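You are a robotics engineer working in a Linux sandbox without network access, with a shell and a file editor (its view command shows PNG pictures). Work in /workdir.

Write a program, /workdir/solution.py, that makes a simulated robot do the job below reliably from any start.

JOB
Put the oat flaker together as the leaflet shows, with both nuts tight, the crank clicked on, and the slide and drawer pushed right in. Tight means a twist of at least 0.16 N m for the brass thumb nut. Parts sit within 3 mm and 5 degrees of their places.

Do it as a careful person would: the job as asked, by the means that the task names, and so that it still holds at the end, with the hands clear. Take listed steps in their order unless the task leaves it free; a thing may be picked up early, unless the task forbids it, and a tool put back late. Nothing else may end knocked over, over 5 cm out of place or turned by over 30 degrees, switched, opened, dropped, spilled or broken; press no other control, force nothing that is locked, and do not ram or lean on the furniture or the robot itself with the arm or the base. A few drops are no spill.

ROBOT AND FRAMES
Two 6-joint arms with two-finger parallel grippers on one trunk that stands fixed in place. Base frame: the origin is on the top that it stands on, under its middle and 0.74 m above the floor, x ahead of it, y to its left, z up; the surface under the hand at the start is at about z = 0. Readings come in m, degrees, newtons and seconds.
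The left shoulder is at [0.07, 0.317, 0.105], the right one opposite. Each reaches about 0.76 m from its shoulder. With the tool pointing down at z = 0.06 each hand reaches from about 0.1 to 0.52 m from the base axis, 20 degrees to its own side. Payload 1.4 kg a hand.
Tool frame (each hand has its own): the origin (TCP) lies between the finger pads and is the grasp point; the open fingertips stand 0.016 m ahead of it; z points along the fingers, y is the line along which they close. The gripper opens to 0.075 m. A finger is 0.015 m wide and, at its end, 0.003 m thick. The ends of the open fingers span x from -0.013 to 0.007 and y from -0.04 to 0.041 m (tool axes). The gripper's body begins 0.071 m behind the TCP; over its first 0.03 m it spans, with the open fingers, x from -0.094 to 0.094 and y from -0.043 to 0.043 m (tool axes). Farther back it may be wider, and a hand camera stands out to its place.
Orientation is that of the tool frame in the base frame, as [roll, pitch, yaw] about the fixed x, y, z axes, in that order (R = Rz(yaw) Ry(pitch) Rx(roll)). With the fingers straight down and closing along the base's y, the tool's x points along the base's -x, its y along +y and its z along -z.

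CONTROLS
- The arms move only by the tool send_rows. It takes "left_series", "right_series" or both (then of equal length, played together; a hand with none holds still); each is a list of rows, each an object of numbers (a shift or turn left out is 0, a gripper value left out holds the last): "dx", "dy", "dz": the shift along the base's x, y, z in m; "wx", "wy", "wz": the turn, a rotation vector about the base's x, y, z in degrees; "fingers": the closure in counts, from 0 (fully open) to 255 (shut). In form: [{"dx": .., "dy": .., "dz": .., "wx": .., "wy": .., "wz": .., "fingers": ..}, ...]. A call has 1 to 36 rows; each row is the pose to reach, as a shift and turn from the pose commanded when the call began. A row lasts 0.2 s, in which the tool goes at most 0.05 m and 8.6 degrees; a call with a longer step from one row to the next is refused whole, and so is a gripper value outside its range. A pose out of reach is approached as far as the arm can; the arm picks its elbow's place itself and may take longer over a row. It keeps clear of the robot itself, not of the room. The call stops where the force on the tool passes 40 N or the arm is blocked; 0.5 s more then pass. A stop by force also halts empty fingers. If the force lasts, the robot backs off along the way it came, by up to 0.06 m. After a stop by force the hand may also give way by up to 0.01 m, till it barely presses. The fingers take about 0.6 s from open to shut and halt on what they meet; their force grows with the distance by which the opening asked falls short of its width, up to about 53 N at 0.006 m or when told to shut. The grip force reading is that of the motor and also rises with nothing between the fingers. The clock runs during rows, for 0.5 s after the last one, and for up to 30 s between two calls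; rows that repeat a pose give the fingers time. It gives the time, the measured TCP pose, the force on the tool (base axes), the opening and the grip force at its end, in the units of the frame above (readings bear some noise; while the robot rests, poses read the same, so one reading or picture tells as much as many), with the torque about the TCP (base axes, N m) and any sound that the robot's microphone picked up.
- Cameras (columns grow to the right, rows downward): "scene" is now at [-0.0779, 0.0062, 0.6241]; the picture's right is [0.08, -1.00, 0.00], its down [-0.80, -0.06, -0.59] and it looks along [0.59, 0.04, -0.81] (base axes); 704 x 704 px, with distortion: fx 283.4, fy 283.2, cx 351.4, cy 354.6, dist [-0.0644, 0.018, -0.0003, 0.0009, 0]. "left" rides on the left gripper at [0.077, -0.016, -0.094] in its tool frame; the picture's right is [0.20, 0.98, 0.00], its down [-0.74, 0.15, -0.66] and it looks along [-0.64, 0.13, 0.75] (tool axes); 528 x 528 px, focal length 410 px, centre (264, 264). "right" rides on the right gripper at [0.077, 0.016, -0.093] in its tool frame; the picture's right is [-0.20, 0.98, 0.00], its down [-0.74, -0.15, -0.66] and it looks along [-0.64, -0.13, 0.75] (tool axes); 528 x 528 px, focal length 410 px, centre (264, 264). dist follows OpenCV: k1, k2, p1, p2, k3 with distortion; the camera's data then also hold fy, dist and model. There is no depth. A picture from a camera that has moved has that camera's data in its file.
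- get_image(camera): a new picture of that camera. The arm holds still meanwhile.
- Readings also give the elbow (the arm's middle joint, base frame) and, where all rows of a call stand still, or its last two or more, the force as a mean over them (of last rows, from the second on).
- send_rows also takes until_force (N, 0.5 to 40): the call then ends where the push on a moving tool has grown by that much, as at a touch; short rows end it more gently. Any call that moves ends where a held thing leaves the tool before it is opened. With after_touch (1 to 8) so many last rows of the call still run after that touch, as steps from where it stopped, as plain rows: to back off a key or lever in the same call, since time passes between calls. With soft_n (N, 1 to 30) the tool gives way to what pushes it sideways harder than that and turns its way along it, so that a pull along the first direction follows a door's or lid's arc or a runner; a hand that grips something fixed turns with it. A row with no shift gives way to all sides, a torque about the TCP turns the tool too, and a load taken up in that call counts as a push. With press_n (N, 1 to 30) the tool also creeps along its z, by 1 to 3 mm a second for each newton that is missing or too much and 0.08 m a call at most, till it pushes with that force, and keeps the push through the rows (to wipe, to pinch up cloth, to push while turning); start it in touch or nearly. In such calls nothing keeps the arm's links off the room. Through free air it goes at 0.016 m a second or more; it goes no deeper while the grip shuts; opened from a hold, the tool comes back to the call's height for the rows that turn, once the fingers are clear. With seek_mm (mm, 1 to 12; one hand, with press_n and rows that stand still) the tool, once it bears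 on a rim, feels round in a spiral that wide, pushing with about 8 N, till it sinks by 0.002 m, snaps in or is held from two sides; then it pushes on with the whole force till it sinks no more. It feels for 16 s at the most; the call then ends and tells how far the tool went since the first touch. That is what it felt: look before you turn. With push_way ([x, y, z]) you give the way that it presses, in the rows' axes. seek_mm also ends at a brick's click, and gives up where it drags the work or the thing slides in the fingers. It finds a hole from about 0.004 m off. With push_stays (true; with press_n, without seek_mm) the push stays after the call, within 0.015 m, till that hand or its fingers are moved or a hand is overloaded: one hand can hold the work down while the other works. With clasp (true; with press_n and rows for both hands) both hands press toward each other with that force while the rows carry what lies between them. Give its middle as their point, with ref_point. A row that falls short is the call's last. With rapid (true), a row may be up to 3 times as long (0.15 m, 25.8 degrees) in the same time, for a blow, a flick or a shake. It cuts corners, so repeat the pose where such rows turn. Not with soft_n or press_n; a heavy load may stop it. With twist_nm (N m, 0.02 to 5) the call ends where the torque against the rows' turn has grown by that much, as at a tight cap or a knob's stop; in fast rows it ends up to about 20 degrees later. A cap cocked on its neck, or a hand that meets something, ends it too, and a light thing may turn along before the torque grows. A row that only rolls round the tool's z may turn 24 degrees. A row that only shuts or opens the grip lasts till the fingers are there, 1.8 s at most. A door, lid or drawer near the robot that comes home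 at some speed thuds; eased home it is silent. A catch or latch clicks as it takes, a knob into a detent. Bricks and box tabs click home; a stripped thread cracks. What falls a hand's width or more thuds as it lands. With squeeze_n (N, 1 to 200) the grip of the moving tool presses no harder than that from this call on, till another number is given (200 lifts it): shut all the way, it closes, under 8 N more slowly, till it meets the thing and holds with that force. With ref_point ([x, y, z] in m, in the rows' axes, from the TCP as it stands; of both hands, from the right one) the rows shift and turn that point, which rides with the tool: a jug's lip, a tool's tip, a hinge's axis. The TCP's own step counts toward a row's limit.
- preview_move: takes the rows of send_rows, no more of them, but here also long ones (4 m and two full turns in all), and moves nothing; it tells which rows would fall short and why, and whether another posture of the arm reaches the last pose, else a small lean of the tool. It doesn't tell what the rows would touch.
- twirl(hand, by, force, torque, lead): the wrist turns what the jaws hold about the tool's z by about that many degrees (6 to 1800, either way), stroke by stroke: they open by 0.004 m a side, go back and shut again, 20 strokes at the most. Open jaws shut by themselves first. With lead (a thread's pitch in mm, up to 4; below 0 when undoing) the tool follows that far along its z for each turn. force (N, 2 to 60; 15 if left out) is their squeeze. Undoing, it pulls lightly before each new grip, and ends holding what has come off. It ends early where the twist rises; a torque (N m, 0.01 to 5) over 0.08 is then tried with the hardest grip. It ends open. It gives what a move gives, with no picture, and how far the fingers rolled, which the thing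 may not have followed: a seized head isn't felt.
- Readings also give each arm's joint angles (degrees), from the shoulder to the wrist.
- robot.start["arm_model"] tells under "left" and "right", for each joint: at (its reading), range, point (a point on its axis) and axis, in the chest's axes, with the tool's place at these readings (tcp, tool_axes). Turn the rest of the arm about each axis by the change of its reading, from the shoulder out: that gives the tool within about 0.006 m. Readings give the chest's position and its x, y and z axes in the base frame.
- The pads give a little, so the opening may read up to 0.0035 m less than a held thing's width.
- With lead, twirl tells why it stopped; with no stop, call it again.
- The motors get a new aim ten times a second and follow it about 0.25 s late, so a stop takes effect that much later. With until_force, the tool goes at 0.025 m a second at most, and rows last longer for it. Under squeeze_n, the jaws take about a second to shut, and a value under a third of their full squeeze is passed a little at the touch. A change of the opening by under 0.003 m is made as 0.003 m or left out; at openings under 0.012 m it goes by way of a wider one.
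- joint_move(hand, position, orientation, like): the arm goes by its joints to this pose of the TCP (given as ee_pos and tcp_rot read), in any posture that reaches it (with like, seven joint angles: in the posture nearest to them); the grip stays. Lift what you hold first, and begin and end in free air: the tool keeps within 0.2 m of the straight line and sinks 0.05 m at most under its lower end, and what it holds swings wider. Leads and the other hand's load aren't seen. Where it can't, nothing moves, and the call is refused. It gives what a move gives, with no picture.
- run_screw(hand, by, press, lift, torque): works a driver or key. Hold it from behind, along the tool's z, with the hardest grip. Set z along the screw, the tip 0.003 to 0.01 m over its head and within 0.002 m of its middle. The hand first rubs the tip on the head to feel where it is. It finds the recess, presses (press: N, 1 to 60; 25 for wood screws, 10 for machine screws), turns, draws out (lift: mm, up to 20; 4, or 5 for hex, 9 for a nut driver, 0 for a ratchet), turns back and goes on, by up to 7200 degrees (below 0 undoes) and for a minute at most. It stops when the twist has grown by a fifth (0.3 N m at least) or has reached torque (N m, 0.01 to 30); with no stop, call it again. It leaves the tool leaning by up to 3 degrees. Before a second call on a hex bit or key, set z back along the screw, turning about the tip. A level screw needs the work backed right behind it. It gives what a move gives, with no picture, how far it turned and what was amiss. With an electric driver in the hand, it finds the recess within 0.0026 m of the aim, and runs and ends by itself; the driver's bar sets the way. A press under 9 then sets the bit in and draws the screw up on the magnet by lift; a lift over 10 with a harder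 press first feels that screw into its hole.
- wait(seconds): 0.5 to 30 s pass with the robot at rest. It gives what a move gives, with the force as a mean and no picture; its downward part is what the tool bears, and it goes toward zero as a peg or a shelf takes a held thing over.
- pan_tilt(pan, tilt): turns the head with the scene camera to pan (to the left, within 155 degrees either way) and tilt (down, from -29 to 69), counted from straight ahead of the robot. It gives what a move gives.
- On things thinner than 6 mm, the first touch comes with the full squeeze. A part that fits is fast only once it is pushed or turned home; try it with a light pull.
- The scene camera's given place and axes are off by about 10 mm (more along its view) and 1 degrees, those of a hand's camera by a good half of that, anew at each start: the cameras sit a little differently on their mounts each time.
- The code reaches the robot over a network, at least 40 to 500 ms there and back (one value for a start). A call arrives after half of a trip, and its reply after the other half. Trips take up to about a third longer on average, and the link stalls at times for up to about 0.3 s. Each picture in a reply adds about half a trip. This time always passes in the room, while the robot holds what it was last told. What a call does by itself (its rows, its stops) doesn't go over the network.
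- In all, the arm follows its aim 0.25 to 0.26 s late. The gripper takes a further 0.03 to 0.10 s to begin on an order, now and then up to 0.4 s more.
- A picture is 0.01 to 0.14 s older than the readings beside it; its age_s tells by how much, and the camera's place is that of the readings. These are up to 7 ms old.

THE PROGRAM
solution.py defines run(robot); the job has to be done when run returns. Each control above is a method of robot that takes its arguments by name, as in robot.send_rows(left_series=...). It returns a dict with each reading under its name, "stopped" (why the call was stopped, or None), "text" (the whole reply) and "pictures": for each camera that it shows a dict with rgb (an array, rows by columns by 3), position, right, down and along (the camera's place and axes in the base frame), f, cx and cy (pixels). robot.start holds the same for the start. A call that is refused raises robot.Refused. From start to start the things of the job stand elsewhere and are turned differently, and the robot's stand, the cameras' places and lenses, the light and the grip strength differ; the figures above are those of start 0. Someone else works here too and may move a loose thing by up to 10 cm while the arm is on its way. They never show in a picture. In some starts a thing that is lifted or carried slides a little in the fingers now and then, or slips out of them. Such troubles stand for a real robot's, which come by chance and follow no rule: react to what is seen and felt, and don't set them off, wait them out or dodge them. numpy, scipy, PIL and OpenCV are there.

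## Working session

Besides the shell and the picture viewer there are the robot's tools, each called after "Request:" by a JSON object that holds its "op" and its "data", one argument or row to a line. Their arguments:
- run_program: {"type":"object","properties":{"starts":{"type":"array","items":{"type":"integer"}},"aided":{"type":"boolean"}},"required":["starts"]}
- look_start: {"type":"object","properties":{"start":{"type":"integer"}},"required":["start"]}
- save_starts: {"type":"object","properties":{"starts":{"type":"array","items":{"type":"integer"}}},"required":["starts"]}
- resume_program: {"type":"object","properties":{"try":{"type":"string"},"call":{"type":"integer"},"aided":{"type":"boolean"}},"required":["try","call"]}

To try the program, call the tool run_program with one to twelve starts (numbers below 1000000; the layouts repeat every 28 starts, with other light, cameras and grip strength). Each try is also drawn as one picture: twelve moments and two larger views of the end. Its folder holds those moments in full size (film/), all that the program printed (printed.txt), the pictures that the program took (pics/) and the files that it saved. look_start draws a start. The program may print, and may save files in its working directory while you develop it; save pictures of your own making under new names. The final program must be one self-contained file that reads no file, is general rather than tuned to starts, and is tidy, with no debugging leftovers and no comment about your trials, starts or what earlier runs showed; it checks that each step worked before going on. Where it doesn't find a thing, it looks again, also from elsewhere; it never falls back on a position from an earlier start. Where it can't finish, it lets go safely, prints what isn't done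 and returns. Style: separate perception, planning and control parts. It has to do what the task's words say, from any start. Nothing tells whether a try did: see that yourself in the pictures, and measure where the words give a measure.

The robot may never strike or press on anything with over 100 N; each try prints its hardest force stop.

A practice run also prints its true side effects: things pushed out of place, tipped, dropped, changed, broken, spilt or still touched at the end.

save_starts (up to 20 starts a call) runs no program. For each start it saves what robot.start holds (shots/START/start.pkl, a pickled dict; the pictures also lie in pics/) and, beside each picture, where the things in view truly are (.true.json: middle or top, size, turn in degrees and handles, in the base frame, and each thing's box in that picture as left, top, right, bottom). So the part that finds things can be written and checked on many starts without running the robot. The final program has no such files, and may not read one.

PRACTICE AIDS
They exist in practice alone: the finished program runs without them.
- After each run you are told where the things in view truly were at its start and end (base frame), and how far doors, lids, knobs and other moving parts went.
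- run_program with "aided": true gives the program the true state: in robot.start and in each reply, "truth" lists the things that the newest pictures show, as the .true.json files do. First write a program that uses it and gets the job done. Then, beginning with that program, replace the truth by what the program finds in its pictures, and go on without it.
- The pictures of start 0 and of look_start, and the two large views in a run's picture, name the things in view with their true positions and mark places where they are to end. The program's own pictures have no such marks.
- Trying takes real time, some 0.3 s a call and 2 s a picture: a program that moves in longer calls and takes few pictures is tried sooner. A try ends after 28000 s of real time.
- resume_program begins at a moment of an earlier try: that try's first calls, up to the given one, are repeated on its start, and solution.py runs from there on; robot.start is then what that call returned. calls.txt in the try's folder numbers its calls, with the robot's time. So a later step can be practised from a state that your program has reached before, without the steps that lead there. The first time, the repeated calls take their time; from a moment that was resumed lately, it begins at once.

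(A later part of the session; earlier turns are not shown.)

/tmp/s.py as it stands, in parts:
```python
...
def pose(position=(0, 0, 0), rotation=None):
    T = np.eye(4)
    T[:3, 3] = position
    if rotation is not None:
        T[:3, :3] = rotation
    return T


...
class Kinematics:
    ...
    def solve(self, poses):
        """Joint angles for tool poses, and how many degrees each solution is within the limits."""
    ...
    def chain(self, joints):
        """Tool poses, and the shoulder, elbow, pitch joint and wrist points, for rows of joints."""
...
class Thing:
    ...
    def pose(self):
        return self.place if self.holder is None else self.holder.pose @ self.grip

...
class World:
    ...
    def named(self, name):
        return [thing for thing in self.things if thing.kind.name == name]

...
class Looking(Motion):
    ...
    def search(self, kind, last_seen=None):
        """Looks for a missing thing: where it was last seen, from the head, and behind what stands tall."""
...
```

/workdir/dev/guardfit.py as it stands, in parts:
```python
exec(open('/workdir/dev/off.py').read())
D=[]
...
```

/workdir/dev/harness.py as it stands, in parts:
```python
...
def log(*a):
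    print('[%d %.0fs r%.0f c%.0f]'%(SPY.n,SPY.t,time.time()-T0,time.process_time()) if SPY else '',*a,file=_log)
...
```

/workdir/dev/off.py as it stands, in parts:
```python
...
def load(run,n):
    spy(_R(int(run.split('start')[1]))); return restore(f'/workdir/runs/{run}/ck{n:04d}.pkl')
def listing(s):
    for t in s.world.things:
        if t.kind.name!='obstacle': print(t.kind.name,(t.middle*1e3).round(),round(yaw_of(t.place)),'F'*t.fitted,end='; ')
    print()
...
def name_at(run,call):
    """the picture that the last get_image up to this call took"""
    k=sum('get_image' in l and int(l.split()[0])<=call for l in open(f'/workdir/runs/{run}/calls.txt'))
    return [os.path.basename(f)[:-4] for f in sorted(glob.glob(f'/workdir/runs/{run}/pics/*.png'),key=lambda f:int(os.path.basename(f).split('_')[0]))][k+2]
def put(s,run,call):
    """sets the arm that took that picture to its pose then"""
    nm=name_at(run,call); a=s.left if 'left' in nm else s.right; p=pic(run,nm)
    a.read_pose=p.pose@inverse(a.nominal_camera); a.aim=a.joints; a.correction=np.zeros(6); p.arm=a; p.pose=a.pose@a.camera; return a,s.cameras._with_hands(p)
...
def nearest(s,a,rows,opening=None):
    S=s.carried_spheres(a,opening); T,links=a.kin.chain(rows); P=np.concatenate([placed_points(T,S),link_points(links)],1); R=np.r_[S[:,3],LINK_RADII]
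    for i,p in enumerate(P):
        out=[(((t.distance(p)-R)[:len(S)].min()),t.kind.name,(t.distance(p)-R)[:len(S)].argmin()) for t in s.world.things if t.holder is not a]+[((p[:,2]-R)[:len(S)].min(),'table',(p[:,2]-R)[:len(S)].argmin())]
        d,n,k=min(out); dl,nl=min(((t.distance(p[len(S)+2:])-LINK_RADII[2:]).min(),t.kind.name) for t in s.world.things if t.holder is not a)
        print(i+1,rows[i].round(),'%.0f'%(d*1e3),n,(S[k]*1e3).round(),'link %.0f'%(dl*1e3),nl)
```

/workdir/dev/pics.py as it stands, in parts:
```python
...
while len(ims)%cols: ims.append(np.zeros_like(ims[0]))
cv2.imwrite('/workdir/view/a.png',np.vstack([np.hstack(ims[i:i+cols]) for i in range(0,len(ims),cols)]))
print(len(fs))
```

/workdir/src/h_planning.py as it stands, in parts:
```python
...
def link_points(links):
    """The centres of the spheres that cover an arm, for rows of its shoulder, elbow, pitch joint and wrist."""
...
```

```bash
cd /workdir && cat src/e_world.py
```

```text
# =====================================================================================
# The world: the kinds of part, the ways to hold them, and where everything is believed to be
# =====================================================================================

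FINGERTIP = 0.016


def pinches(centre, closing, width, depths, cost=0.0, along=None, leans=range(-180, 180, 10)):
    """Grasps that close along one axis, with the fingertips reaching so many mm past the centre.

    Gives rows of (tool pose in the part's frame, width, cost), one for each lean about the closing
    axis, counted from the direction given as along.
    """
    closing = unit(closing)
    if along is None:
        along = -Z if abs(closing[2]) < 0.5 else X
    rows = []
    for lean, depth, side in itertools.product(leans, depths, BOTH):
        z = turn(closing, lean)[:3, :3] @ along
        rotation = np.stack([np.cross(side * closing, z), side * closing, z], 1)
        position = np.array(centre) * MM + z * (depth * MM - FINGERTIP)
        rows.append((pose(position, rotation), width * MM, cost + 0.5 * (depths[0] - depth)))
    return rows


def turns(axis, step, period=360):
    return [turn(axis, angle) for angle in np.arange(0, period, step)]


def fingers_fit(shape, grasp, width):
    spheres = hand_spheres(int(width / MM) + 5, 0)
    return (shape.distance(apply(grasp, spheres[:, :3])) > spheres[:, 3]).all()


def on_table(shape, T):
    return lifted(T, -apply(T, shape.corners)[:, 2].min())


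class Kind:
    """A sort of thing.

    lying lists the turns in which it can rest on the table, the usual one first, and it is set down in
    the first so many of them; alike lists the turns that leave it looking the same; the tint is its redness
    and yellowness against the table's.  What is set out facing the robot is turned from it by the angle
    named facing at the most.
    """

    def __init__(self, name, shape, count=1, tint=None, lying=(np.eye(4),), halting=1, alike=(np.eye(4),), grasps=(),
                 facing=180):
        self.name, self.shape, self.count, self.tint = name, shape, count, tint
        self.alike, self.facing = list(alike), facing
        self.lying = [on_table(shape, T) for T in lying]
        self.halting = self.lying[:halting]
        grasps = [row for row in grasps if fingers_fit(shape, *row[:2])]
        self.grasps, self.widths, self.costs = (np.array([row[k] for row in grasps]) for k in range(3))

    def yaws(self, place, step, most=180):
        """The turns about the upright that make a difference to a thing that lies so."""
        up = place[2, :3]
        yaws = np.arange(0, 360 / sum(up @ T[:3, :3] @ up > 0.99 for T in self.alike), step)
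        return yaws[np.abs(wrap(yaws)) <= most]

    def at(self, spot, yaw, lying):
        """The pose in which its middle is over a spot on the table."""
        place = turn(Z, yaw) @ lying
        return shift(*(spot - apply(place, self.shape.middle))[:2]) @ place


def roller_grasps():
    return [row for spin in turns(Y, 15) for y in (-12, 0, 12) for row in
            pinches((0, y, 0), spin[:3, 0], 30, [5], abs(y) / 6, -spin[:3, 2], range(-40, 41, 20))]


def round_grasps(height, width, depths):
    return [row for spin in turns(Z, 15, 180) for row in
            pinches((0, 0, height), spin[:3, 0], width, depths, leans=range(-60, 61, 10))]


def hopper_grasps():
    """Pinches of the rim that stay above the funnel's slope, however they lean, and of the neck."""
    leans = range(-60, 61, 10)
    rim = [(lifted(T, 0.096 - apply(T, FINGER_OUTLINE[1:4] * MM)[:, 2].min()), width, cost) for side in turns(Z, 90)
           for T, width, cost in pinches(side[:3, :3] @ [57.25, 0, 100], side[:3, 0], 5.9, [5.5], leans=leans)]
    return rim + [row for side in BOTH for row in pinches((0, 29.3 * side, 8), Y, 17, [8], along=Z, leans=leans)]


def drawer_grasps():
    leans = range(-60, 61, 10)
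    sides = [row for side in BOTH for x, cost in ((20, 0), (45, 1)) for row in
             pinches((x, 35.85 * side, 40), Y, 4.7, [8], cost, leans=leans)]
    ends = [row for x, width in ((-2.1, 11.5), (87.85, 4.7)) for row in
            pinches((x, 0, 46), X, width, [8, 4], 1, leans=leans)]
    knob = [row for spin in turns(X, 22.5, 180) for row in
            pinches((-24.4, 0, 29.8), spin[:3, 1], 22, [4], 40, X, range(-80, 81, 20))]
    return sides + ends + knob


def crank_grasps():
    plate = [row for side in BOTH for row in pinches((0, -16.7, -35), Y, 6, [4], 1, side * X, range(-50, 51, 10))]
    handle = [row for y, cost in ((-58, 0), (-42, 1)) for row in pinches((0, y, -75), Z, 19.2, [6], cost)]
    return plate + handle + pinches((0, -11, 0), X, 20, [5], along=Y, leans=range(-45, 46, 5))


HALF_TURNS = turns(Z, 180)
WEIGHTS = {"bush": 0.4, "short roller": 2.8, "long roller": 2.9, "guard": 0.2, "clamp": 0.5, "nut": 0.5, "crank": 0.8,
           "hopper": 2.2, "slide": 0.6, "drawer": 0.95, "lid": 1.2}
KINDS = {kind.name: kind for kind in (
    Kind("leaflet", LEAFLET, tint=(0.21, -0.02), facing=10), Kind("frame", FRAME, tint=(0.48, 0.22), facing=60),
    Kind("hopper", HOPPER, tint=(0.56, 0.24), grasps=hopper_grasps(),
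         lying=[np.eye(4), turn(X, 76.4), turn(X, -76.4), turn(Y, 78.9), turn(Y, -78.9), turn(X, 180)]),
    Kind("bowl", BOWL, tint=(0.2, -0.06), alike=turns(Z, 15)),
    Kind("drawer", DRAWER, tint=(0.54, 0.2), grasps=drawer_grasps(),
         lying=[np.eye(4), *(turn(Y, 4.9) @ turn(X, 90 * side) for side in BOTH), turn(Y, 90), turn(Y, 176.6)]),
    Kind("lid", LID, tint=(0.54, 0.09), alike=turns(Z, 90), grasps=round_grasps(29, 25.8, [8])),
    Kind("roller rest", REST), Kind("guard block", GUARD_BLOCK, alike=HALF_TURNS),
    Kind("long roller", LONG_ROLLER, alike=turns(Y, 15), grasps=roller_grasps()),
    Kind("short roller", SHORT_ROLLER, alike=[flip @ spin for flip in HALF_TURNS for spin in turns(Y, 15)],
         grasps=roller_grasps()),
    Kind("guard", GUARD, 2, alike=HALF_TURNS, halting=0,
         grasps=pinches((0, 0, 50), X, 3.8, [7, 4], leans=range(-60, 61, 10))),
    Kind("slide", SLIDE, tint=(0.21, -0.05), lying=[np.eye(4), turn(Y, 170)],
         grasps=[row for z, along in ((10, -Z), (5, Z)) for row in
                 pinches((-8.5, 0, z), Y, 28.8, [4], 0, along, range(-70, 71, 10))]),
    Kind("clamp", CLAMP, 2, (0.22, -0.11), alike=HALF_TURNS, lying=[np.eye(4), turn(X, 180), turn(X, 90)],
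         grasps=pinches((0, 0, 10), Y, 24, [5, 3]) + pinches((0, 0, 8.5), X, 62, [4], 5)),
    Kind("crank", CRANK, tint=(0.42, -0.02), grasps=crank_grasps(), facing=60,
         lying=[turn(Y, -90), turn(X, -79.2), turn(Y, 90)], halting=2),
    Kind("nut", NUT, 2, (0.75, 0.56), alike=turns(Z, 15), lying=[np.eye(4), turn(X, 90)],
         grasps=round_grasps(9, 23.8, [4])),
    Kind("bush", BUSH, 4, (1.04, 0.35), alike=HALF_TURNS,
         grasps=pinches((0, 0, 10), Y, 30.8, [5.5, 3.5]) + pinches((0, 0, 13), X, 19, [4], 4),
         lying=[np.eye(4), turn(X, 180), turn(Y, 90), turn(X, 90)]))}
STANDS = {
    "full roller rest": (("roller rest", np.eye(4)), ("long roller", shift(-0.0313, 0, 0.024)),
                         ("short roller", shift(0.0313, 0, 0.024))),
    "full guard block": (("guard block", np.eye(4)), ("guard", shift(-0.024, 0, 0.005)), ("guard", shift(0.024, 0, 0.005)))}
KINDS.update({name: Kind(name, merged([(KINDS[member].shape, T) for member, T in STANDS[name]]), tint=(0.25, -0.03), **more)
              for name, more in zip(STANDS, ({"facing": 60}, {"alike": HALF_TURNS}))})
STOOD = {member: name for name, members in STANDS.items() for member, _ in members}
SET_OUT = [kind for kind in KINDS.values() if kind.name not in STOOD]


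class Thing:
    """One thing in the room.  While an arm holds it, its pose follows from that arm's."""

    def __init__(self, kind, place):
        self.kind, self.shape = kind, kind.shape
        self.place, self.fitted, self.tumbled = place, False, False
        self.holder = self.grasp = self.grip = self.grasped = self.width = None

    @property
    def pose(self):
        return self.place if self.holder is None else self.holder.pose @ self.grip

    @property
    def middle(self):
        return apply(self.pose, self.shape.middle)

    @property
    def dropped(self):
        return self.holder.opening < 0.5 * self.width

    @property
    def askew(self):
        """Whether it lies otherwise than it usually does."""
        return self.pose[2, :3] @ self.kind.lying[0][2, :3] < 0.99

    @property
    def top(self):
        return apply(self.pose, self.shape.corners)[:, 2].max()

    def distance(self, points):
        return self.shape.distance(apply(inverse(self.pose), points))


def obstacle(place, xs, ys, zs):
    return Thing(Kind("obstacle", Shape([block(xs, ys, zs, 0)])), place)


class World:
    """The frame, the other things and the two arms."""

    def __init__(self, arms):
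        self.arms, self.frame = arms, None
        self.forget()

    def forget(self):
        """Strikes off everything but the robot's own trunk, mast and plates, and the frame if that has been found."""
        self.table, self.lost = None, []
        self.things = [obstacle(np.eye(4), (-50, 50), (-50, 50), (0, 50)),
                       obstacle(np.eye(4), (-110, 25), (-25, 25), (0, 700))]
        self.things += [obstacle(arm.nominal.mount, (-38, 38), (-102, 102), (0, 2)) for arm in self.arms]
        self.things += [self.frame] if self.frame else []

    def add(self, name, place):
        self.things.append(Thing(KINDS[name], place))
        return self.things[-1]

    def lose(self, thing):
        """Strikes a thing off that is not where it was thought to be."""
        self.lost.append(thing)
        self.things.remove(thing)

    def unpack(self, stand):
        """Counts a stand and the parts on it as separate things from now on."""
        self.things.remove(stand)
        for name, T in STANDS[stand.kind.name]:
            self.add(name, stand.place @ T)

    def missing(self, kind):
        return len(self.named(kind.name)) < kind.count

    def taken(self, point, but):
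        """Whether a point lies in some other thing."""
        return any(norm(point - thing.middle) < 0.012 or thing.distance(point[None])[0] < 0.002
                   for thing in self.things if thing is not but)

    def named(self, name):
        return [thing for thing in self.things if thing.kind.name == name]

    def is_loose(self, thing):
        return thing.kind.name in KINDS and thing is not self.frame and not thing.fitted and not thing.holder

    def loose(self, name):
        return [thing for thing in self.named(name) if not thing.fitted]

    def movable(self):
        """The loose parts that may be put elsewhere for a while."""
        return [thing for name in WEIGHTS if name not in STOOD for thing in self.loose(name)]

    def other(self, arm):
        return self.arms[1] if arm is self.arms[0] else self.arms[0]

    def load(self, arm):
        return next((thing for thing in self.things if thing.holder is arm), None)
```

```bash
cd /workdir && sed -n 1,135p src/h_planning.py; cat > /tmp/l.py <<'EOF'
exec(open('/workdir/dev/off.py').read())
run='072_start159'; L=open(f'/workdir/runs/{run}/log.txt').read()
n=int(re.search(r'\[(\d+) [^\n]*CHECKPOINT hopper',L).group(1)); s=load(run,n); listing(s)
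a,p=put(s,run,700); t=s.world.named('slide')[0]
q0=a.joints; q1=a.kin.solve(t.pose@t.kind.grasps[6])[0][0]
nearest(s,a,np.array([q0,(q0+q1)/2,q1]),0.04)
print((link_points(a.kin.chain(q1)[1])[0]*1e3).round().tolist())
cv2.imwrite('/workdir/view/a.png',cv2.imread(f'/workdir/runs/{run}/pics/{name_at(run,700)}.png')[::-1,::-1])
EOF
python3 /tmp/l.py; ls runs/072_start159/film
```

```text
# =====================================================================================
# Planning: room around the arms, paths, places to look from, grasps
# =====================================================================================

LINK_SPHERES = np.array([  # link; how far along it and out from it; radius
    (0, 60, 0, 40), (0, 130, 0, 40), (0, 200, 0, 42), (1, 0, 0, 56), (1, 22, 38, 54), (1, 55, 48, 52), (1, 95, 38, 44),
    (1, 135, 28, 46), (1, 175, 18, 48), (1, 215, 9, 52), (2, 0, 0, 50), (2, 35, 40, 40), (2, 74, 0, 40), (2, 74, 40, 40),
    (2, 74, 68, 38)])
LINK_RADII = LINK_SPHERES[:, 3] * MM


def link_points(links):
    """The centres of the spheres that cover an arm, for rows of its shoulder, elbow, pitch joint and wrist."""
    along = np.diff(links, axis=1)
    along /= np.linalg.norm(along, axis=2, keepdims=True)
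    across = np.cross(along[:, :1], along[:, 1:2])
    out = np.cross(along, across / np.maximum(np.linalg.norm(across, axis=2, keepdims=True), 1e-9))
    k = LINK_SPHERES[:, 0]
    return links[:, k] + MM * (LINK_SPHERES[:, 1:2] * along[:, k] + LINK_SPHERES[:, 2:3] * out[:, k])


def placed_points(poses, spheres):
    return np.einsum("nij,sj->nsi", poses[:, :3, :3], spheres[:, :3]) + poses[:, None, :3, 3]


class Space:
    """The room that one arm has: the table, all things but the skipped ones, and the other arm.

    The robot itself keeps its hands away from its own body; the posts (foot, span, radius) are a rough
    stand-in for that, and the caution is added to them.  Loose things are placed less surely and are
    easily upset, so all but the fingers give them a wider berth.
    """

    FAR = 0.06

    def __init__(self, world, arm, skip=(), alone=False, caution=0.0):
        self.arm, self.kin, self.caution = arm, arm.kin, caution
        self.bodies = [(thing.shape, inverse(thing.pose), thing.middle, world.is_loose(thing)) for thing in world.things
                       if thing.holder is not arm and thing not in skip]
        other = world.other(arm)
        T, links = other.kin.chain(other.joints)
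        feet = [(*a.kin.mount[:2, 3], z, 0.06) for a in world.arms for z in (0.02, 0.09)]
        spheres = other.spheres()[other.spheres()[:, 3] > 0.003]
        self.balls = np.array(feet) if alone else np.vstack([
            feet, np.c_[link_points(links)[0], LINK_RADII], np.c_[placed_points(T, spheres)[0], spheres[:, 3]]])
        self.posts = [(a.kin.mount[:3, 3] + [0.014, -0.087, 0.04], 0.174 * Y, 0.025) for a in world.arms]
        self.posts += [([0.015, 0, 0.028], np.array([-0.02, 0, 0.045]), 0.036), (0.1 * Z, np.array([-0.1, 0, 0.3]), 0.015),
                       (other.kin.mount[:3, 3] + 0.05 * Z, 0.108 * Z, 0.034)]
        if not alone:
            self.posts.append((links[0, 0], links[0, 1] - links[0, 0], 0.041))

    def guard_gaps(self, points, radii, links):
        """The gaps that rows of spheres have to the posts, and to the arm's own upper link in each row."""
        gaps = self.FAR + radii
        for foot, span, radius in self.posts + [(links[:, :1], links[:, 1:2] - links[:, :1], 0.041)]:
            along = np.clip(((points - foot) * span).sum(-1) / (span * span).sum(-1), 0, 1)
            gaps = np.minimum(gaps, np.linalg.norm(points - foot - along[..., None] * span, axis=2) - radius)
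        return gaps - np.minimum(radii, 0.035) - self.caution

    def distance(self, points, radii):
        """The gaps that rows of spheres have."""
        flat, radii = points.reshape(-1, 3), np.tile(radii, len(points))
        gap, widened = np.minimum(flat[:, 2] - radii, self.FAR), radii + np.clip(0.6 * (radii - 0.005), 0, 0.006)
        tree = cKDTree(flat, balanced_tree=False, compact_nodes=False)
        for shape, back, middle, loose in self.bodies:
            near = np.array(tree.query_ball_point(middle, shape.radius + 2 * self.FAR), int)
            local, sizes = apply(back, flat[near]), (widened if loose else radii)[near]
            beyond = np.maximum(np.maximum(shape.low - local, local - shape.high), 0)
            close = np.sqrt((beyond * beyond).sum(1)) - sizes < gap[near]
            near = near[close]
            gap[near] = np.minimum(gap[near], shape.distance(local[close]) - sizes[close])
        low, high = flat.min(0) - 2 * self.FAR, flat.max(0) + 2 * self.FAR
        for ball in self.balls[((self.balls[:, :3] > low - 0.06) & (self.balls[:, :3] < high + 0.06)).all(1)]:
            away = flat - ball[:3]
            gap = np.minimum(gap, np.sqrt((away * away).sum(1)) - radii - ball[3])
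        return gap.reshape(len(points), -1)

    def shows(self, eye, target):
        """Whether nothing stands between two points."""
        line = eye + np.linspace(0, 0.88, 25)[:, None] * (target - eye)
        return self.distance(line[None], np.zeros(len(line))).min() > 0.004

    def gaps(self, joints, spheres):
        """For rows of joints: where these spheres of the hand and those of the links are, their gaps and guard gaps."""
        T, links = self.kin.chain(joints)
        hand, arm = placed_points(T, spheres), link_points(links)
        points, radii = np.concatenate([hand, arm[:, :1:-1]], 1), np.r_[spheres[:, 3], LINK_RADII[:1:-1]]
        gaps, guarded = self.distance(points, radii), len(spheres) + 5
        for k in range(4):
            own = np.linalg.norm(hand - arm[:, k, None], axis=2) - spheres[:, 3] - LINK_RADII[k]
            gaps[:, :len(spheres)] = np.minimum(gaps[:, :len(spheres)], own)
        return points, gaps, self.guard_gaps(points[:, :guarded], radii[:guarded], links)

    def room(self, joints, spheres):
        """The least gap for each row of joints; the links' small gaps count less, and a nil guard gap is no bar."""
        _, gaps, guard = self.gaps(joints, spheres)
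        guard = np.interp(guard.min(1), [-0.1, -0.006, 0.008, 0.016, 0.05], [-0.01, 0.0005, 0.003, 0.01, self.FAR])
        links = np.interp(gaps[:, len(spheres):].min(1), [0.001, 0.009, 0.025, self.FAR], [0.0005, 0.003, 0.025, self.FAR])
        return np.min([gaps.min(1), guard, links], axis=0)


class PathPlanner:
    """Finds joint paths from a start to a goal for one arm, whose hand and load are given as spheres in the tool frame.

    Every sphere keeps the margin, save near an end of the path where it has less room than that.
    """

    WEIGHTS = np.array([1, 1, 1, 0.7, 0.6, 0.4])

    def __init__(self, space, spheres, start, goal, margin, random):
        self.space, self.kin, self.spheres, self.margin, self.random = space, space.kin, spheres, margin, random
        self.ends = np.array([start, goal])
        self.end_points, gaps, guard = space.gaps(self.ends, spheres)
        self.end_gaps, self.end_guard = np.minimum(gaps - 0.003, gaps / 2), guard - 0.001

    def path(self):
        """Closely spaced rows of joints, or None."""
        route = self.ends if self._free(*self.ends) else self._shortest(self._via_points(), 40)
        if route is None:
            points = self._explore()
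            route = None if points is None else self._shortest(points, len(points) ** 2)
        return None if route is None else np.vstack([self._line(a, b) for a, b in zip(route, route[1:])])

    def _line(self, a, b):
        return a + (b - a) * np.linspace(0, 1, int(np.abs((b - a) * self.WEIGHTS).max() / 1.5) + 2)[:, None]

    def _clear(self, rows):
        points, gaps, guard = self.space.gaps(rows, self.spheres)
        away = np.linalg.norm(points[:, None] - self.end_points, axis=3)
        needed = np.minimum(self.margin, (self.end_gaps + 0.2 * away).min(1))
        guarded = (self.end_guard + (0.1 + 16 * self.space.caution) * away[..., :guard.shape[1]]).min(1)
        return (gaps >= needed).all(1) & (guard >= np.minimum(self.margin / 2 + 0.012, guarded)).all(1)

    def _free(self, a, b):
        rows = self._line(a, b)
frame [342.   0.  79.] 0 ; drawer [ 253. -500.   28.] 176 ; slide [ 247. -282.    9.] -110 ; nut [350.  52. 156.] 15 F; hopper [352.   1. 189.] 0 F; clamp [350. -51. 135.] -180 F; lid [ 555. -285.   19.] -5 ; bush [366. -51. 119.] 0 F; bush [335.  52. 119.] -180 F; bush [335. -51. 119.] 0 F; nut [350. -51. 156.] 105 F; bush [366.  52. 119.] 0 F; leaflet [659. 296. 132.] 0 ; clamp [350.  52. 135.] -180 F; bowl [ 673. -540.   37.] 1 ; crank [ 335. -117.   80.] 0 F; roller rest [436. 279.  12.] 0 ; long roller [335.  -6. 118.] 0 F; short roller [366.   0. 118.] -180 F; guard block [284. 362.   9.] 1 ; guard [312.   0. 109.] -180 F; guard [388.   0. 109.] -180 F; 
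1 [-62.  53.  50.  47. 121.  40.] 8 crank [  87.  -16. -105.   20.] link 6 hopper
2 [-63.  53.  52.  44. 120.  40.] 3 slide [  6. -22.  14.   2.] link 5 hopper
3 [-63.  54.  55.  41. 120.  39.] 3 table [  6. -22.  14.   2.] link 6 hopper
[[88.0, 238.0, 142.0], [113.0, 187.0, 183.0], [137.0, 136.0, 224.0], [160.0, 89.0, 261.0], [170.0, 66.0, 297.0], [185.0, 35.0, 304.0], [203.0, 1.0, 290.0], [220.0, -34.0, 276.0], [237.0, -69.0, 262.0], [255.0, -104.0, 250.0], [271.0, -136.0, 237.0], [294.0, -183.0, 227.0], [288.0, -169.0, 173.0], [303.0, -200.0, 193.0], [314.0, -222.0, 207.0]]
00_0s.png
01_50s.png
02_110s.png
03_154s.png
04_250s.png
05_388s.png
06_600s.png
07_785s.png
08_967s.png
09_1129s.png
10_1388s.png
11_1649s.png
```

```bash
cd /workdir && grep -H "leant" runs/06[2-8]_start*/log.txt runs/072*/log.txt | cut -c1-160; sed -n 200,500p src/h_planning.py
```

```text
runs/062_start102/log.txt:[971 1677s r1836 c129]   ODD send_rows {'the right forearm leant on something, up to 8 N': ''}
runs/062_start102/log.txt:[972 1679s r1838 c129] TROUBLE drawer an arm was stopped: the right forearm leant on something, up to 8 N
runs/062_start103/log.txt:[873 1357s r1521 c118]   ODD send_rows {'the left forearm leant on something, up to 4 N': ''}
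runs/072_start159/log.txt:[701 1307s r1290 c82]   ODD send_rows {'the left forearm leant on something, up to 5 N': ''}
                return nodes[route[::-1]]
        return None


VIEW_TURNS = np.array([turn(Z, yaw) @ turn(Y, -pitch) @ turn(X, lean) @ FINGERS_DOWN for yaw in range(-180, 180, 15)
                       for pitch in range(-30, 61, 10) for lean in range(-45, 46, 15)])


def viewpoints(world, arm, target, distance, elevation, azimuth=None, room=0.02, skip=(), limit=3):
    """Tool poses from which the hand's camera sees the target, the best first.

    The camera should look down by the elevation and, if one is given, toward the azimuth.
    """
    ranges = distance * np.array([1.0, 1.15, 1.35])
    poses = np.repeat(VIEW_TURNS, len(ranges), axis=0)
    ranges = np.tile(ranges, len(VIEW_TURNS))
    sight = poses[:, :3, :3] @ arm.camera[:3, :3] @ unit([0, -0.17, 1])
    eyes = target - sight * ranges[:, None]
    poses[:, :3, 3] = eyes - poses[:, :3, :3] @ arm.camera[:3, 3]
    q, slack = arm.kin.solve(poses)
    cost = np.abs(np.degrees(np.arcsin(-sight[:, 2])) - elevation) + 60 * (ranges / distance - 1)
    cost += 0.04 * np.abs(q - arm.joints).sum(1) + 0.1 * np.abs(q[:, 4] - 90)
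    if azimuth is not None:
        cost += 0.7 * np.abs(wrap(np.degrees(np.arctan2(sight[:, 1], sight[:, 0])) - azimuth))
    order = np.flatnonzero((slack > 3) & np.isfinite(arm.penalties(poses)))
    order = order[np.argsort(cost[order])]
    space, spheres, found = Space(world, arm), arm.spheres(None if world.load(arm) else Arm.FULL_OPENING), []
    hiding = Space(world, arm, skip, alone=True)
    for batch in np.array_split(order, max(1, len(order) // 25)):
        if len(batch) == 0 or len(found) >= limit:
            break
        found += [poses[i] for i in batch[space.room(q[batch], spheres) > room] if hiding.shows(eyes[i], target)]
    return found[:limit]


def paced(kin, joints, room):
    """Thins a dense joint path out to rows of one time step each, shorter where there is little room."""
    poses = kin.chain(joints)[0]
    moves = np.diff(poses[:, :3, 3], axis=0)
    turned = Rotation.from_matrix(poses[1:, :3, :3] @ poses[:-1, :3, :3].transpose(0, 2, 1)).magnitude()
    lengths = np.maximum(np.linalg.norm(moves, axis=1), 0.33 * turned)
    time = np.r_[0, np.cumsum(lengths / np.clip(0.012 + 0.9 * np.minimum(room[1:], room[:-1]), 0.012, 0.044) + 1e-9)]
    ticks = np.linspace(0, time[-1], int(time[-1]) + 2)[1:]
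    return np.stack([np.interp(ticks, time, column) for column in joints.T], 1)


class Stop:
    """A pose of a thing where it is taken or left.

    way is the shift that takes the thing or the open hand clear of there, and gap is how far each finger opens.
    The route lists poses that the thing passes through in the hand, the farthest first, and the mouth
    is a point that the hand's camera should see from the first of them.
    """

    def __init__(self, place, way, gap, route=None, mouth=None):
        self.place, self.way, self.gap, self.mouth = place, np.asarray(way, float), gap, mouth
        self.route = route or [pose(way) @ place]

    def admits(self, tools):
        return np.ones(len(tools), bool)

    def backed_off(self, tools, part=1.0):
        """Tool poses moved along the way, save that an open hand goes backward instead of across its fingers."""
        across = (tools[..., :3, 1] @ self.way)[..., None]
        ways = self.way - across * tools[..., :3, 1] - np.abs(across) * tools[..., :3, 2]
        moved = np.array(tools)
        moved[..., :3, 3] += part * norm(self.way) * ways / (np.linalg.norm(ways, axis=-1, keepdims=True) + 1e-9)
        return moved


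Move = collections.namedtuple("Move", "arm grasp source target")


def table_stop(thing, place):
    height = np.ptp(apply(place, thing.shape.corners)[:, 2])
    return Stop(place, Z * (0.012 + min(height, 0.022)), 0.006)


class Grasping:
    """Rates the grasps of one thing, for one arm."""

    def __init__(self, world, arm, thing):
        self.arm, self.kind = arm, thing.kind
        self.space = Space(world, arm, [thing], alone=True)
        self.known = {}

    def costs(self, stop):
        """What each grasp costs at a stop, as far as is known; infinite where it cannot be done."""
        if stop not in self.known:
            tools = stop.place @ self.kind.grasps
            q, slack = self.arm.kin.solve(tools)
            camera = tools[:, 2] @ self.arm.nominal_camera[:, 3]
            able = (slack > 2.5) & (camera > 0.022) & stop.admits(tools)
            for poses in [place @ self.kind.grasps for place in stop.route] + [stop.backed_off(tools)]:
                slack[able] = np.minimum(slack[able], self.arm.kin.solve(poses[able])[1])
                able &= slack > 2.5
            lean = np.degrees(np.arccos(np.clip(-tools[:, 2, 2], -1, 1)))
            cost = self.kind.costs / 2 + 0.3 * np.maximum(10 - slack, 0) + 0.02 * np.abs(q[:, 4] - 90) + 0.03 * lean
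            cost += 20 * max(0.0, norm((stop.place - self.arm.kin.mount)[:2, 3]) - 0.42) + self.arm.penalties(tools)
            if stop.mouth is not None:
                cameras = stop.route[0] @ self.kind.grasps @ self.arm.nominal_camera
                sight = stop.mouth - cameras[:, :3, 3]
                cost += 6 * ((sight * cameras[:, :3, 2]).sum(1) < 0.8 * np.linalg.norm(sight, axis=1))
            self.known[stop] = np.where(able, cost, np.inf), set()
        return self.known[stop][0]

    def check(self, stop, grasp):
        """Adds the costs for want of room and of a view to one grasp; tells whether that was still to do."""
        costs, checked = self.known[stop]
        if grasp in checked:
            return False
        checked.add(grasp)
        tool = stop.place @ self.kind.grasps[grasp]
        joints = self.arm.kin.solve([stop.backed_off(tool, part) for part in (0, 0.3, 0.6, 1)])[0]
        room = self.space.room(joints, self.arm.spheres(self.kind.widths[grasp] + 2 * stop.gap)).min()
        if room > 0 and len(stop.route) > 1:
            joints = self.arm.kin.solve(np.array(stop.route) @ self.kind.grasps[grasp])[0]
            room = min(room, self.space.room(joints, self.arm.spheres(self.kind.widths[grasp])).min())
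        if room > 0 and stop.mouth is None:
            eye = (stop.backed_off(tool) @ self.arm.nominal_camera)[:3, 3]
            costs[grasp] += 0 if self.space.shows(eye, apply(stop.place, self.kind.shape.middle)) else 3
        costs[grasp] += np.inf if room < 0.0005 else 1500 * max(0.003 - room, 0) + 150 * max(0.01 - room, 0)
        return True

    def able(self, stop, grasps=None):
        """Whether any of the grasps can be done at a stop."""
        costs = self.costs(stop)
        for grasp in np.argsort(costs) if grasps is None else grasps:
            if np.isfinite(costs[grasp]):
                self.check(stop, grasp)
                if np.isfinite(costs[grasp]):
                    return True
        return False


def cheapest_moves(graspings, source, targets, halts=(), limit=np.inf, direct=True):
    """The cheapest chain of moves from the source to a target, by way of halts on the table; or None."""
    if not targets or not any(grasping.able(source) for grasping in graspings):
        return None
    stops = [source, *halts, *targets]
    first_target, size = 1 + len(halts), len(graspings[0].kind.grasps)

    def row(k):
        return np.concatenate([grasping.costs(stops[k]) for grasping in graspings])

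    costs = np.array([row(k) for k in range(len(stops))])
    links = np.array([(costs + costs[k]).min(1) for k in range(len(stops))]) + 10
    for _ in range(1200):
        links[first_target:] = np.inf
        links[0, first_target:] += 0 if direct else np.inf
        total, before = dijkstra(links, indices=0, return_predecessors=True)
        chain = [first_target + int(np.argmin(total[first_target:]))]
        if not total[chain[0]] < limit:
            return None
        while chain[0] != 0:
            chain.insert(0, before[chain[0]])
        moves, changed = [], set()
        for a, b in zip(chain, chain[1:]):
            which, grasp = divmod(int(np.argmin(costs[a] + costs[b])), size)
            moves.append(Move(graspings[which].arm, grasp, stops[a], stops[b]))
            changed.update(k for k in (a, b) if graspings[which].check(stops[k], grasp))
        if not changed:
            return moves
        for k in changed:
            costs[k] = row(k)
            links[k] = links[:, k] = (costs + costs[k]).min(1) + 10
    return None


def free_spots(world, thing, count, shunned):
    """Points on the table, within easy reach and apart from each other and the shunned ones, where a thing has room."""
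    spots = np.array([(x, y, 0.0) for x in np.arange(0.14, 0.47, 0.02) for y in np.arange(-0.5, 0.51, 0.02)])
    for point in shunned:
        spots = spots[np.linalg.norm((spots - point)[:, :2], axis=1) > 0.15 + thing.shape.radius]
    others = [other for other in world.things if other is not thing]
    others += [obstacle(world.frame.place, (-100, 70), (-155, -80), (0, 130))]
    room = np.min([other.distance(spots + z * Z) for other in others for z in (0.005, 0.05, 0.1)], 0) - thing.shape.radius
    reach = np.array([np.linalg.norm(spots - arm.kin.mount[:3, 3], axis=1) for arm in world.arms])
    merit = np.minimum(room, 0.08) - 0.5 * np.abs(reach.min(0) - 0.3) + 0.03 * (reach.max(0) < 0.42)
    merit[(room < 0.012) | (reach.min(0) < 0.2)] = -np.inf
    chosen = []
    while len(chosen) < count and np.isfinite(merit.max()):
        chosen.append(spots[np.argmax(merit)])
        merit[np.linalg.norm(spots - chosen[-1], axis=1) < 0.1] = -np.inf
    return chosen


def table_halts(world, thing, poses, shunned=()):
    """Stops on the table for a thing that is to lie in one of these ways."""
    return [table_stop(thing, thing.kind.at(spot, yaw, lying)) for spot in free_spots(world, thing, 6, shunned)
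            for lying in poses for yaw in thing.kind.yaws(lying, 22.5)]


def toppling_poses(thing):
    """Poses, not too far turned from a tumbled thing's, from which it falls into one that is nearer to upright."""
    kind, up = thing.kind, thing.place[2, :3]
    poses = {tuple(T[2, :3].round()): T for T in (lying @ alike for lying in kind.lying for alike in kind.alike)}
    tipped = [T @ turn(np.cross(up, T[2, :3]), 20) for T in poses.values()
              if abs(up @ T[2, :3]) < 0.5 and (T[2, :3] - up) @ kind.lying[0][2, :3] > 0.5]
    if not tipped and up[2] < -0.9:
        tipped = [turn(Y, 65 * side) for side in BOTH]
    return [on_table(kind.shape, T) for T in tipped]


def plan_moves(world, thing, targets):
    """Moves that bring a loose thing to a target, setting it down on the way if need be, or else begin to right it."""
    graspings = [Grasping(world, arm, thing) for arm in world.arms]
    source, toppling = table_stop(thing, thing.place), toppling_poses(thing)
    as_it_lies = [thing.place] if toppling else []
    return (cheapest_moves(graspings, source, targets, limit=26)
            or cheapest_moves(graspings, source, targets, table_halts(world, thing, thing.kind.halting))
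            or cheapest_moves(graspings, source, table_halts(world, thing, toppling), table_halts(world, thing, as_it_lies)))


def plan_removal(world, thing, point):
    """The move that sets a loose thing down well away from a point, as a list; or None."""
    graspings = [Grasping(world, arm, thing) for arm in world.arms]
    halts = table_halts(world, thing, thing.kind.lying[:1], shunned=[point])
    return cheapest_moves(graspings, table_stop(thing, thing.place), halts)


def blockers(world, thing, targets):
    """The loose parts, lightest first, but for any one of which a thing could be taken to a target."""
    near = [other for other in world.movable() if 0 < norm(other.middle - thing.middle) < other.shape.radius + 0.15]
    for other in sorted(near, key=lambda each: WEIGHTS[each.kind.name]):
        world.things.remove(other)
        moves = plan_moves(world, thing, targets)
        world.things.append(other)
        if moves:
            yield other


def shoves(world, thing):
    """Pushes along the table that leave a thing easier to grasp, the best first: where they begin, and their strokes."""
    graspings = [Grasping(world, arm, thing) for arm in world.arms]
    points = np.maximum(apply(thing.place, thing.shape.spheres[:, :3]), [-1, -1, 0.004])
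    spots, rated = np.array(free_spots(world, thing, 6, ())), []
    tall = apply(thing.place, thing.shape.points)
    tall = tall[tall[:, 2] > 0.007]
    middle = (tall.min(0) + tall.max(0)) / 2
    for way in (T[:3, 0] for T in turns(Z, 22.5)):
        start = middle * [1, 1, 0] + 0.008 * Z + way * (((tall - middle) @ way).min() - 0.012)
        for length in (0.015, 0.03, 0.05, 0.08):
            if graspings[0].space.distance(points[None] + length * way, np.zeros(len(points))).min() < 0.001:
                break
            stops = [table_stop(thing, spun(thing, yaw, length * way)) for yaw in (-30, 0, 30)]
            ease = sum(any(grasping.able(stop) for grasping in graspings) for stop in stops)
            remote = np.linalg.norm(spots - thing.middle - length * way, axis=1).min(initial=1)
            rated.append((ease - 5 * remote, start, (length + 0.01) * way))
    return [row[1:] for row in sorted(rated, key=lambda row: -row[0])]


def plan_retaking(world, thing, seat):
    """Moves that take a part which sits badly and put it into its seat anew; or None."""
    graspings = [Grasping(world, arm, thing) for arm in world.arms]
    return cheapest_moves(graspings, Stop(thing.place, seat.way, seat.gap), [seat])


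def has_room(world, thing, stop):
    """Whether the arm stays clear of everything on the route to a stop, as the thing now lies in its hand."""
    arm = thing.holder
    joints, slack = arm.kin.solve(np.array([*stop.route, stop.place]) @ inverse(thing.grip))
    log("has_room", thing.kind.name, "%.1f %.1f" % (slack.min(), 1e3 * Space(world, arm, alone=True).gaps(joints, arm.spheres())[1].min()))  #D
    return slack.min() > -5 and Space(world, arm, alone=True).gaps(joints, arm.spheres())[1].min() > -0.004


def stops_in_reach(world, thing, stops):
    """The stops that a held thing can be taken to as it is held, the best first."""
    grasping = Grasping(world, thing.holder, thing)
    return sorted((stop for stop in stops if grasping.able(stop, [thing.grasp]) and has_room(world, thing, stop)),
                  key=lambda stop: grasping.costs(stop)[thing.grasp])


def turning_strokes(world, nut, step=8):
    """The arm, and its tool poses in the nut's frame, for the longest clockwise stroke round a nut."""
    best = (-np.inf, None, None)
    for arm in world.arms:
        space = Space(world, arm, [nut], alone=True)
        outward = np.degrees(np.arctan2(*(nut.middle - arm.kin.mount[:3, 3])[1::-1])) - yaw_of(nut.place)
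        for lean in (10, 15, 20, 25, 30, 35):
            grasp = shift(z=0.01) @ turn(Y, -lean) @ FINGERS_DOWN @ shift(z=-FINGERTIP)
            tools = np.array([turn(Z, outward - angle) @ grasp for angle in np.arange(-7, 8) * step])
            joints, slack = arm.kin.solve(nut.place @ tools)
            able = (slack > 4) & (space.room(joints, arm.spheres(0.034)) > 0.002)
            runs, count = ndimage.label(able)
            if count:
                tools = tools[runs == np.argmax(np.bincount(runs[able]))]
                best = max(best, (len(tools) * step - lean, arm, tools), key=lambda row: row[0])
    return best[1:]


def in_the_way(world, zone, places, but):
    """The loose parts that a shape would come close to in any of some poses."""
    points = placed_points(np.array(places), zone.spheres).reshape(-1, 3)
    return [thing for thing in world.movable() if thing is not but and thing.distance(points).min() < 0.008]


PUSH_POINT = np.array([0.001, 0, FINGERTIP])
PUSH_TURNS = np.array([turn(Z, yaw) @ turn(Y, -pitch) @ FINGERS_DOWN @ turn(Z, roll) for yaw in range(-180, 180, 15)
                       for pitch in range(5, 91, 10) for roll in range(-180, 180, 30)])
```

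```bash
cd /workdir && sed -n 1,248p src/j_skills.py
```

```text
# =====================================================================================
# Control: travelling and looking
# =====================================================================================


ASIDE, BEHIND = (85, -5, 85, 60, 90, 0), (135, 20, 60, 80, 90, 0)


class Motion:
    """Takes the arms through free air."""

    def __init__(self, robot):
        self.robot = robot
        self.left, self.right = self.arms = Arm(robot, "left"), Arm(robot, "right")
        self.world = World(self.arms)
        self.margin, self.watcher, self.random = 0.04, None, np.random.default_rng(0)

    @staticmethod
    def must(stopped):
        if stopped:
            raise Trouble("an arm was stopped: " + stopped)

    def carried_spheres(self, arm, opening=None):
        spheres, load = arm.spheres(opening), self.world.load(arm)
        spheres = spheres[(spheres[:, 3] > 0.0055) | (spheres[:, 2] > 0.012) | (np.abs(spheres[:, 2]) < 0.003)]
        if load is None:
            return spheres
        return np.vstack([spheres, np.c_[apply(load.grip, load.shape.spheres[:, :3]), load.shape.spheres[:, 3]]])

    def path(self, arm, joints, opening, caution):
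        """Rows of joints that lead to the given ones with the fingers so far apart, or None."""
        space, spheres = Space(self.world, arm, caution=caution), self.carried_spheres(arm, opening)
        for margin in self.margin * np.array([1, 0.5, 0.25]):
            rows = PathPlanner(space, spheres, arm.aim, joints, margin, self.random).path()
            if rows is not None:
                return paced(arm.kin, rows, space.gaps(rows, spheres)[1].min(1))
        return None

    def travel_joints(self, arm, goals, opening=None):
        """Goes to the first of some rows of joints, provided that the arm can go on through the others.

        The fingers go to the opening before or after that, as there is room.
        """
        space, ends = Space(self.world, arm), np.array([arm.aim, goals[0]])
        early, late = (space.room(ends, arm.spheres(each)) for each in (opening, None))
        underway = opening if min(early[0] - 0.004, early[1], 0.012) >= min(*late, 0.012) else None
        for caution in (0, 0.012, 0.025):
            rows = self.path(arm, goals[0], underway, caution)
            if rows is None:
                log("no path", arm.side, caution)  #D
                break
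            if arm.allows(np.vstack([rows, goals]), [underway] * len(rows) + [opening] * len(goals)):
                arm.trail = np.vstack([arm.aim, rows])
                arm.spread(underway)
                self.must(arm.play(rows))
                arm.spread(opening)
                return arm.anchor()
        arm.refused += [(T, np.inf) for T in arm.kin.chain(goals)[0]]
        raise Barred("the %s arm has no way there" % arm.side)

    def travel(self, arm, T, opening=None, beyond=()):
        """Takes a hand to a pose; the other arm makes room, unless one of the two is to watch the other."""
        if self.watcher is None:
            self.park(self.world.other(arm))
        if norm(difference(arm.goal, T) * [1, 1, 1, 0.003, 0.003, 0.003]) > 0.12:
            arm.correction = np.zeros(6)
        self.travel_joints(arm, arm.joints_for([T, *beyond]), opening)

    def park(self, arm, postures=(ASIDE, BEHIND)):
        """Folds an arm away into the first of the postures, unless it is in one of them."""
        postures = [np.array(posture, float) * [1 if arm is self.left else -1, 1, 1, 1, 1, 1] for posture in postures]
        if all(np.abs(arm.aim - joints).max() > 3 for joints in postures):
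            arm.correction = np.zeros(6)
            try:
                self.travel_joints(arm, postures[:1])
            except Barred:
                self.retrace(arm)
                self.travel_joints(arm, postures[:1])

    def retrace(self, arm):
        """Takes an arm that is hemmed in back the way that it came, as far as that is still free."""
        trail = arm.trail[np.argmin(np.linalg.norm(arm.trail - arm.aim, axis=1))::-1]
        rows = np.vstack([np.linspace(arm.aim, trail[0], 4), trail[1:]])
        gaps = Space(self.world, arm).gaps(rows, self.carried_spheres(arm))[1].min(1)
        free = np.argmin(np.r_[gaps > min(0.0, gaps[0] - 0.003), False])
        log("retrace", arm.side, len(rows), free, gaps * 1e3)  #D
        self.must(arm.play(rows[:free]))

    def rise(self):
        """Draws both hands up and back from where they begin, before anything is known of the table."""
        for arm in self.arms:
            arm.play(np.linspace(arm.aim, np.r_[arm.aim[0], ASIDE[1:]], 12)[1:], Arm.FULL_OPENING)
            self.park(arm, [BEHIND])

    def nearer_arms(self, point):
        return sorted(self.arms, key=lambda arm: norm(arm.kin.mount[:3, 3] - point))


class Looking(Motion):
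    """Brings the cameras to bear on things."""

    def __init__(self, robot):
        super().__init__(robot)
        self.cameras = Cameras(robot, self.world)

    def look(self, arm, target, distance, elevation, azimuth=None, skip=()):
        """A picture of the target by a hand's camera, or None if that hand has no view of it."""
        opening = None if self.world.load(arm) else Arm.FULL_OPENING
        views = (viewpoints(self.world, arm, target, distance * farther, elevation, azimuth, self.margin, skip)
                 for farther in (1.0, 1.5))
        for T in next(filter(None, views), []):
            try:
                self.travel(arm, T, opening)
            except Trouble:
                continue
            return self.cameras.of_hand(arm)
        return None

    def overview(self, pan=0):
        for arm in self.arms:
            self.park(arm, [BEHIND])
        return self.cameras.of_head(pan)

    def take_stock(self, pan):
        """Finds out anew what stands where; gives the picture that shows the most of it."""
        picture = self.overview(pan)
        self.world.forget()
        Stocktaking(self.world, picture).find_all()
        for side in BOTH:
            if any(map(self.world.missing, SET_OUT)):
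                Stocktaking(self.world, self.overview(pan + 25 * side)).find_all()
        self.world.things.append(obstacle(shift(self.world.table[1, 0]), (40, 100), (-900, 900), (0, 900)))
        return picture

    def survey(self):
        """Finds the frame, learns from it how the arms and the cameras differ from their readings, and takes stock."""
        self.rise()
        for pan in (0, 12, -12):
            self.world.frame = None
            picture = self.take_stock(pan)
            self.world.frame = next(iter(self.world.named("frame")), None)
            if self.world.frame and self.calibrate():
                self.cameras.align_head(picture)
                return self.take_stock(pan)
        raise Trouble("the frame cannot be made out")

    def calibrate(self):
        """Looks at the frame from several sides with each hand, to learn where the hands truly are; tells if it could."""
        calibration, frame = Calibration(self.world), self.world.frame
        for arm, side in zip(self.arms, BOTH):
            self.margin, mounted = 0.045, 0.0
            for distance, elevation, azimuth in ((0.26, 35, 45), (0.2, 25, 80), (0.2, 55, 120), (0.2, 15, 15),
                                                 (0.3, 55, 70), (0.17, 25, 45), (0.2, 50, 0)):
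                picture = self.look(arm, apply(frame.place, [0, 0, 0.09]), distance, elevation, -side * azimuth, [frame])
                if picture is None:
                    continue
                if mounted < 0.85:
                    mounted, arm.camera = max((mounted, arm.camera), camera_on_hand(arm, picture), key=lambda p: p[0])
                    picture = self.cameras.of_hand(arm)
                spreads = np.array([0.008] * 3 + [2.5] * 3)
                support, T = find_anyhow(picture, FRAME, inverse(picture.pose) @ frame.place, spreads, 90)
                if support > 0.55:
                    calibration.add(arm, T)
                    self.margin = 0.035
            if len(calibration.sightings[arm]) < 3:
                return False
        self.margin = 0.02
        return True

    def locate(self, thing, reach=0.03, most=180):
        """Looks at a loose thing from nearby, and fixes its pose and those of its neighbours."""
        for arm in self.nearer_arms(thing.middle):
            picture = self.look(arm, thing.middle, 0.14 + 1.5 * thing.shape.radius, 50, skip=[thing])
            found = picture and find_on_table(self.world, picture, thing, reach + 0.015 * thing.tumbled, most)
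            if found: show(found, "locate " + thing.kind.name)  #D
            if found and found.support[thing] > (0.42 if thing.kind.name in STANDS else 0.5) and found.count[thing] > 60:
                found.accept()
                thing.tumbled = False
                self.refresh_near(picture, thing)
                if thing.kind.name != "hopper" or thing.askew or self.find_slot(thing, picture):
                    return
        self.world.lose(thing)
        raise Trouble("the %s is not where it lay" % thing.kind.name)

    def find_slot(self, hopper, picture):
        """Settles at which end the hopper has its slot; but for that it looks the same both ways round."""
        views = [(arm, end) for arm in self.nearer_arms(hopper.middle) for end in BOTH]
        views.sort(key=lambda view: view[1] * hopper.place[:3, 0] @ unit(hopper.middle - view[0].kin.mount[:3, 3]))
        while True:
            for end in BOTH * (picture is not None):
                darkness = slot_darkness(self.world, picture, hopper, end)
                log("slot", end, darkness)  #D
                if darkness is not None and not 0.1 < darkness < 0.25:
                    if (darkness > 0.1) == (end > 0):
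                        hopper.place = hopper.place @ turn(Z, 180)
                    return True
            if not views:
                return False
            arm, end = views.pop(0)
            slot = apply(hopper.place, [0.048 * end, 0, 0.022])
            picture = self.look(arm, slot, 0.2, 30, yaw_of(hopper.place) + 90 * (1 + end))
            if picture is not None:
                find_again(self.world, picture, hopper).accept()

    def refresh_near(self, picture, thing):
        for other in self.world.things:
            if self.world.is_loose(other) and 0 < norm(other.middle - thing.middle) < other.shape.radius + 0.15:
                found = Adjustment(self.world, [picture], {other: ON_TABLE}, reaches=(24, 10, 5, 3, 2, 2))
                if found.support[other] > 0.55 and found.count[other] > 40 and norm(found.moved(other)) < 0.025:
                    other.place = found.poses[other]

    def search(self, kind, last_seen=None):
        """Looks for a missing thing: where it was last seen, from the head, and behind what stands tall."""
        count = len(self.world.named(kind.name))

        def found_in(picture):
            if picture is not None:
                least = 0.9 if kind.shape.radius < 0.04 else 0.8
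                Stocktaking(self.world, picture).find([kind], kind.name not in STANDS, least)
            return len(self.world.named(kind.name)) > count

        def found_near(spot):
            return any(found_in(self.look(arm, spot * [1, 1, 0] + 0.02 * Z, 0.28, 65)) for arm in self.nearer_arms(spot))

        picture = self.overview()
        if found_in(picture) or last_seen is not None and found_near(last_seen):
            return True
        tall = [thing for thing in self.world.things if thing.kind.name in KINDS and 0.04 < thing.top < 0.26]
        tops = [thing.middle * [1, 1, 0] + Z * thing.top for thing in sorted(tall, key=lambda each: -each.top)]
        return any(found_near(picture.on_table(picture.project(apply(inverse(picture.pose), top)))) for top in tops)

    def sight(self, thing, *anchors):
        """Fixes where a held thing is in the hand, and where the hand is against the anchors."""
        pictures = [self.cameras.of_hand(arm) for arm in (thing.holder, self.watcher) if arm]
        seen = find_in_hand(self.world, pictures, thing, anchors)
        show(seen, "sight")  #D
        return seen.support[thing]

    def look_at_seat(self, arm, seat, point, farther=1.0):
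        """A picture of a point at a seat, from the side of the flaker that the arm is on; or None."""
        distance, elevation, azimuth = seat.view or (0.17, 35, 55)
        azimuth = yaw_of(self.world.frame.place) + (azimuth if arm is self.right else -azimuth)
        near = [thing for thing in self.world.things if thing.distance(point[None])[0] < 0.025]
        picture = self.look(arm, point, farther * distance, elevation, azimuth, near)
        if picture is not None:
            align(self.world, picture, seat.base)
        return picture
```

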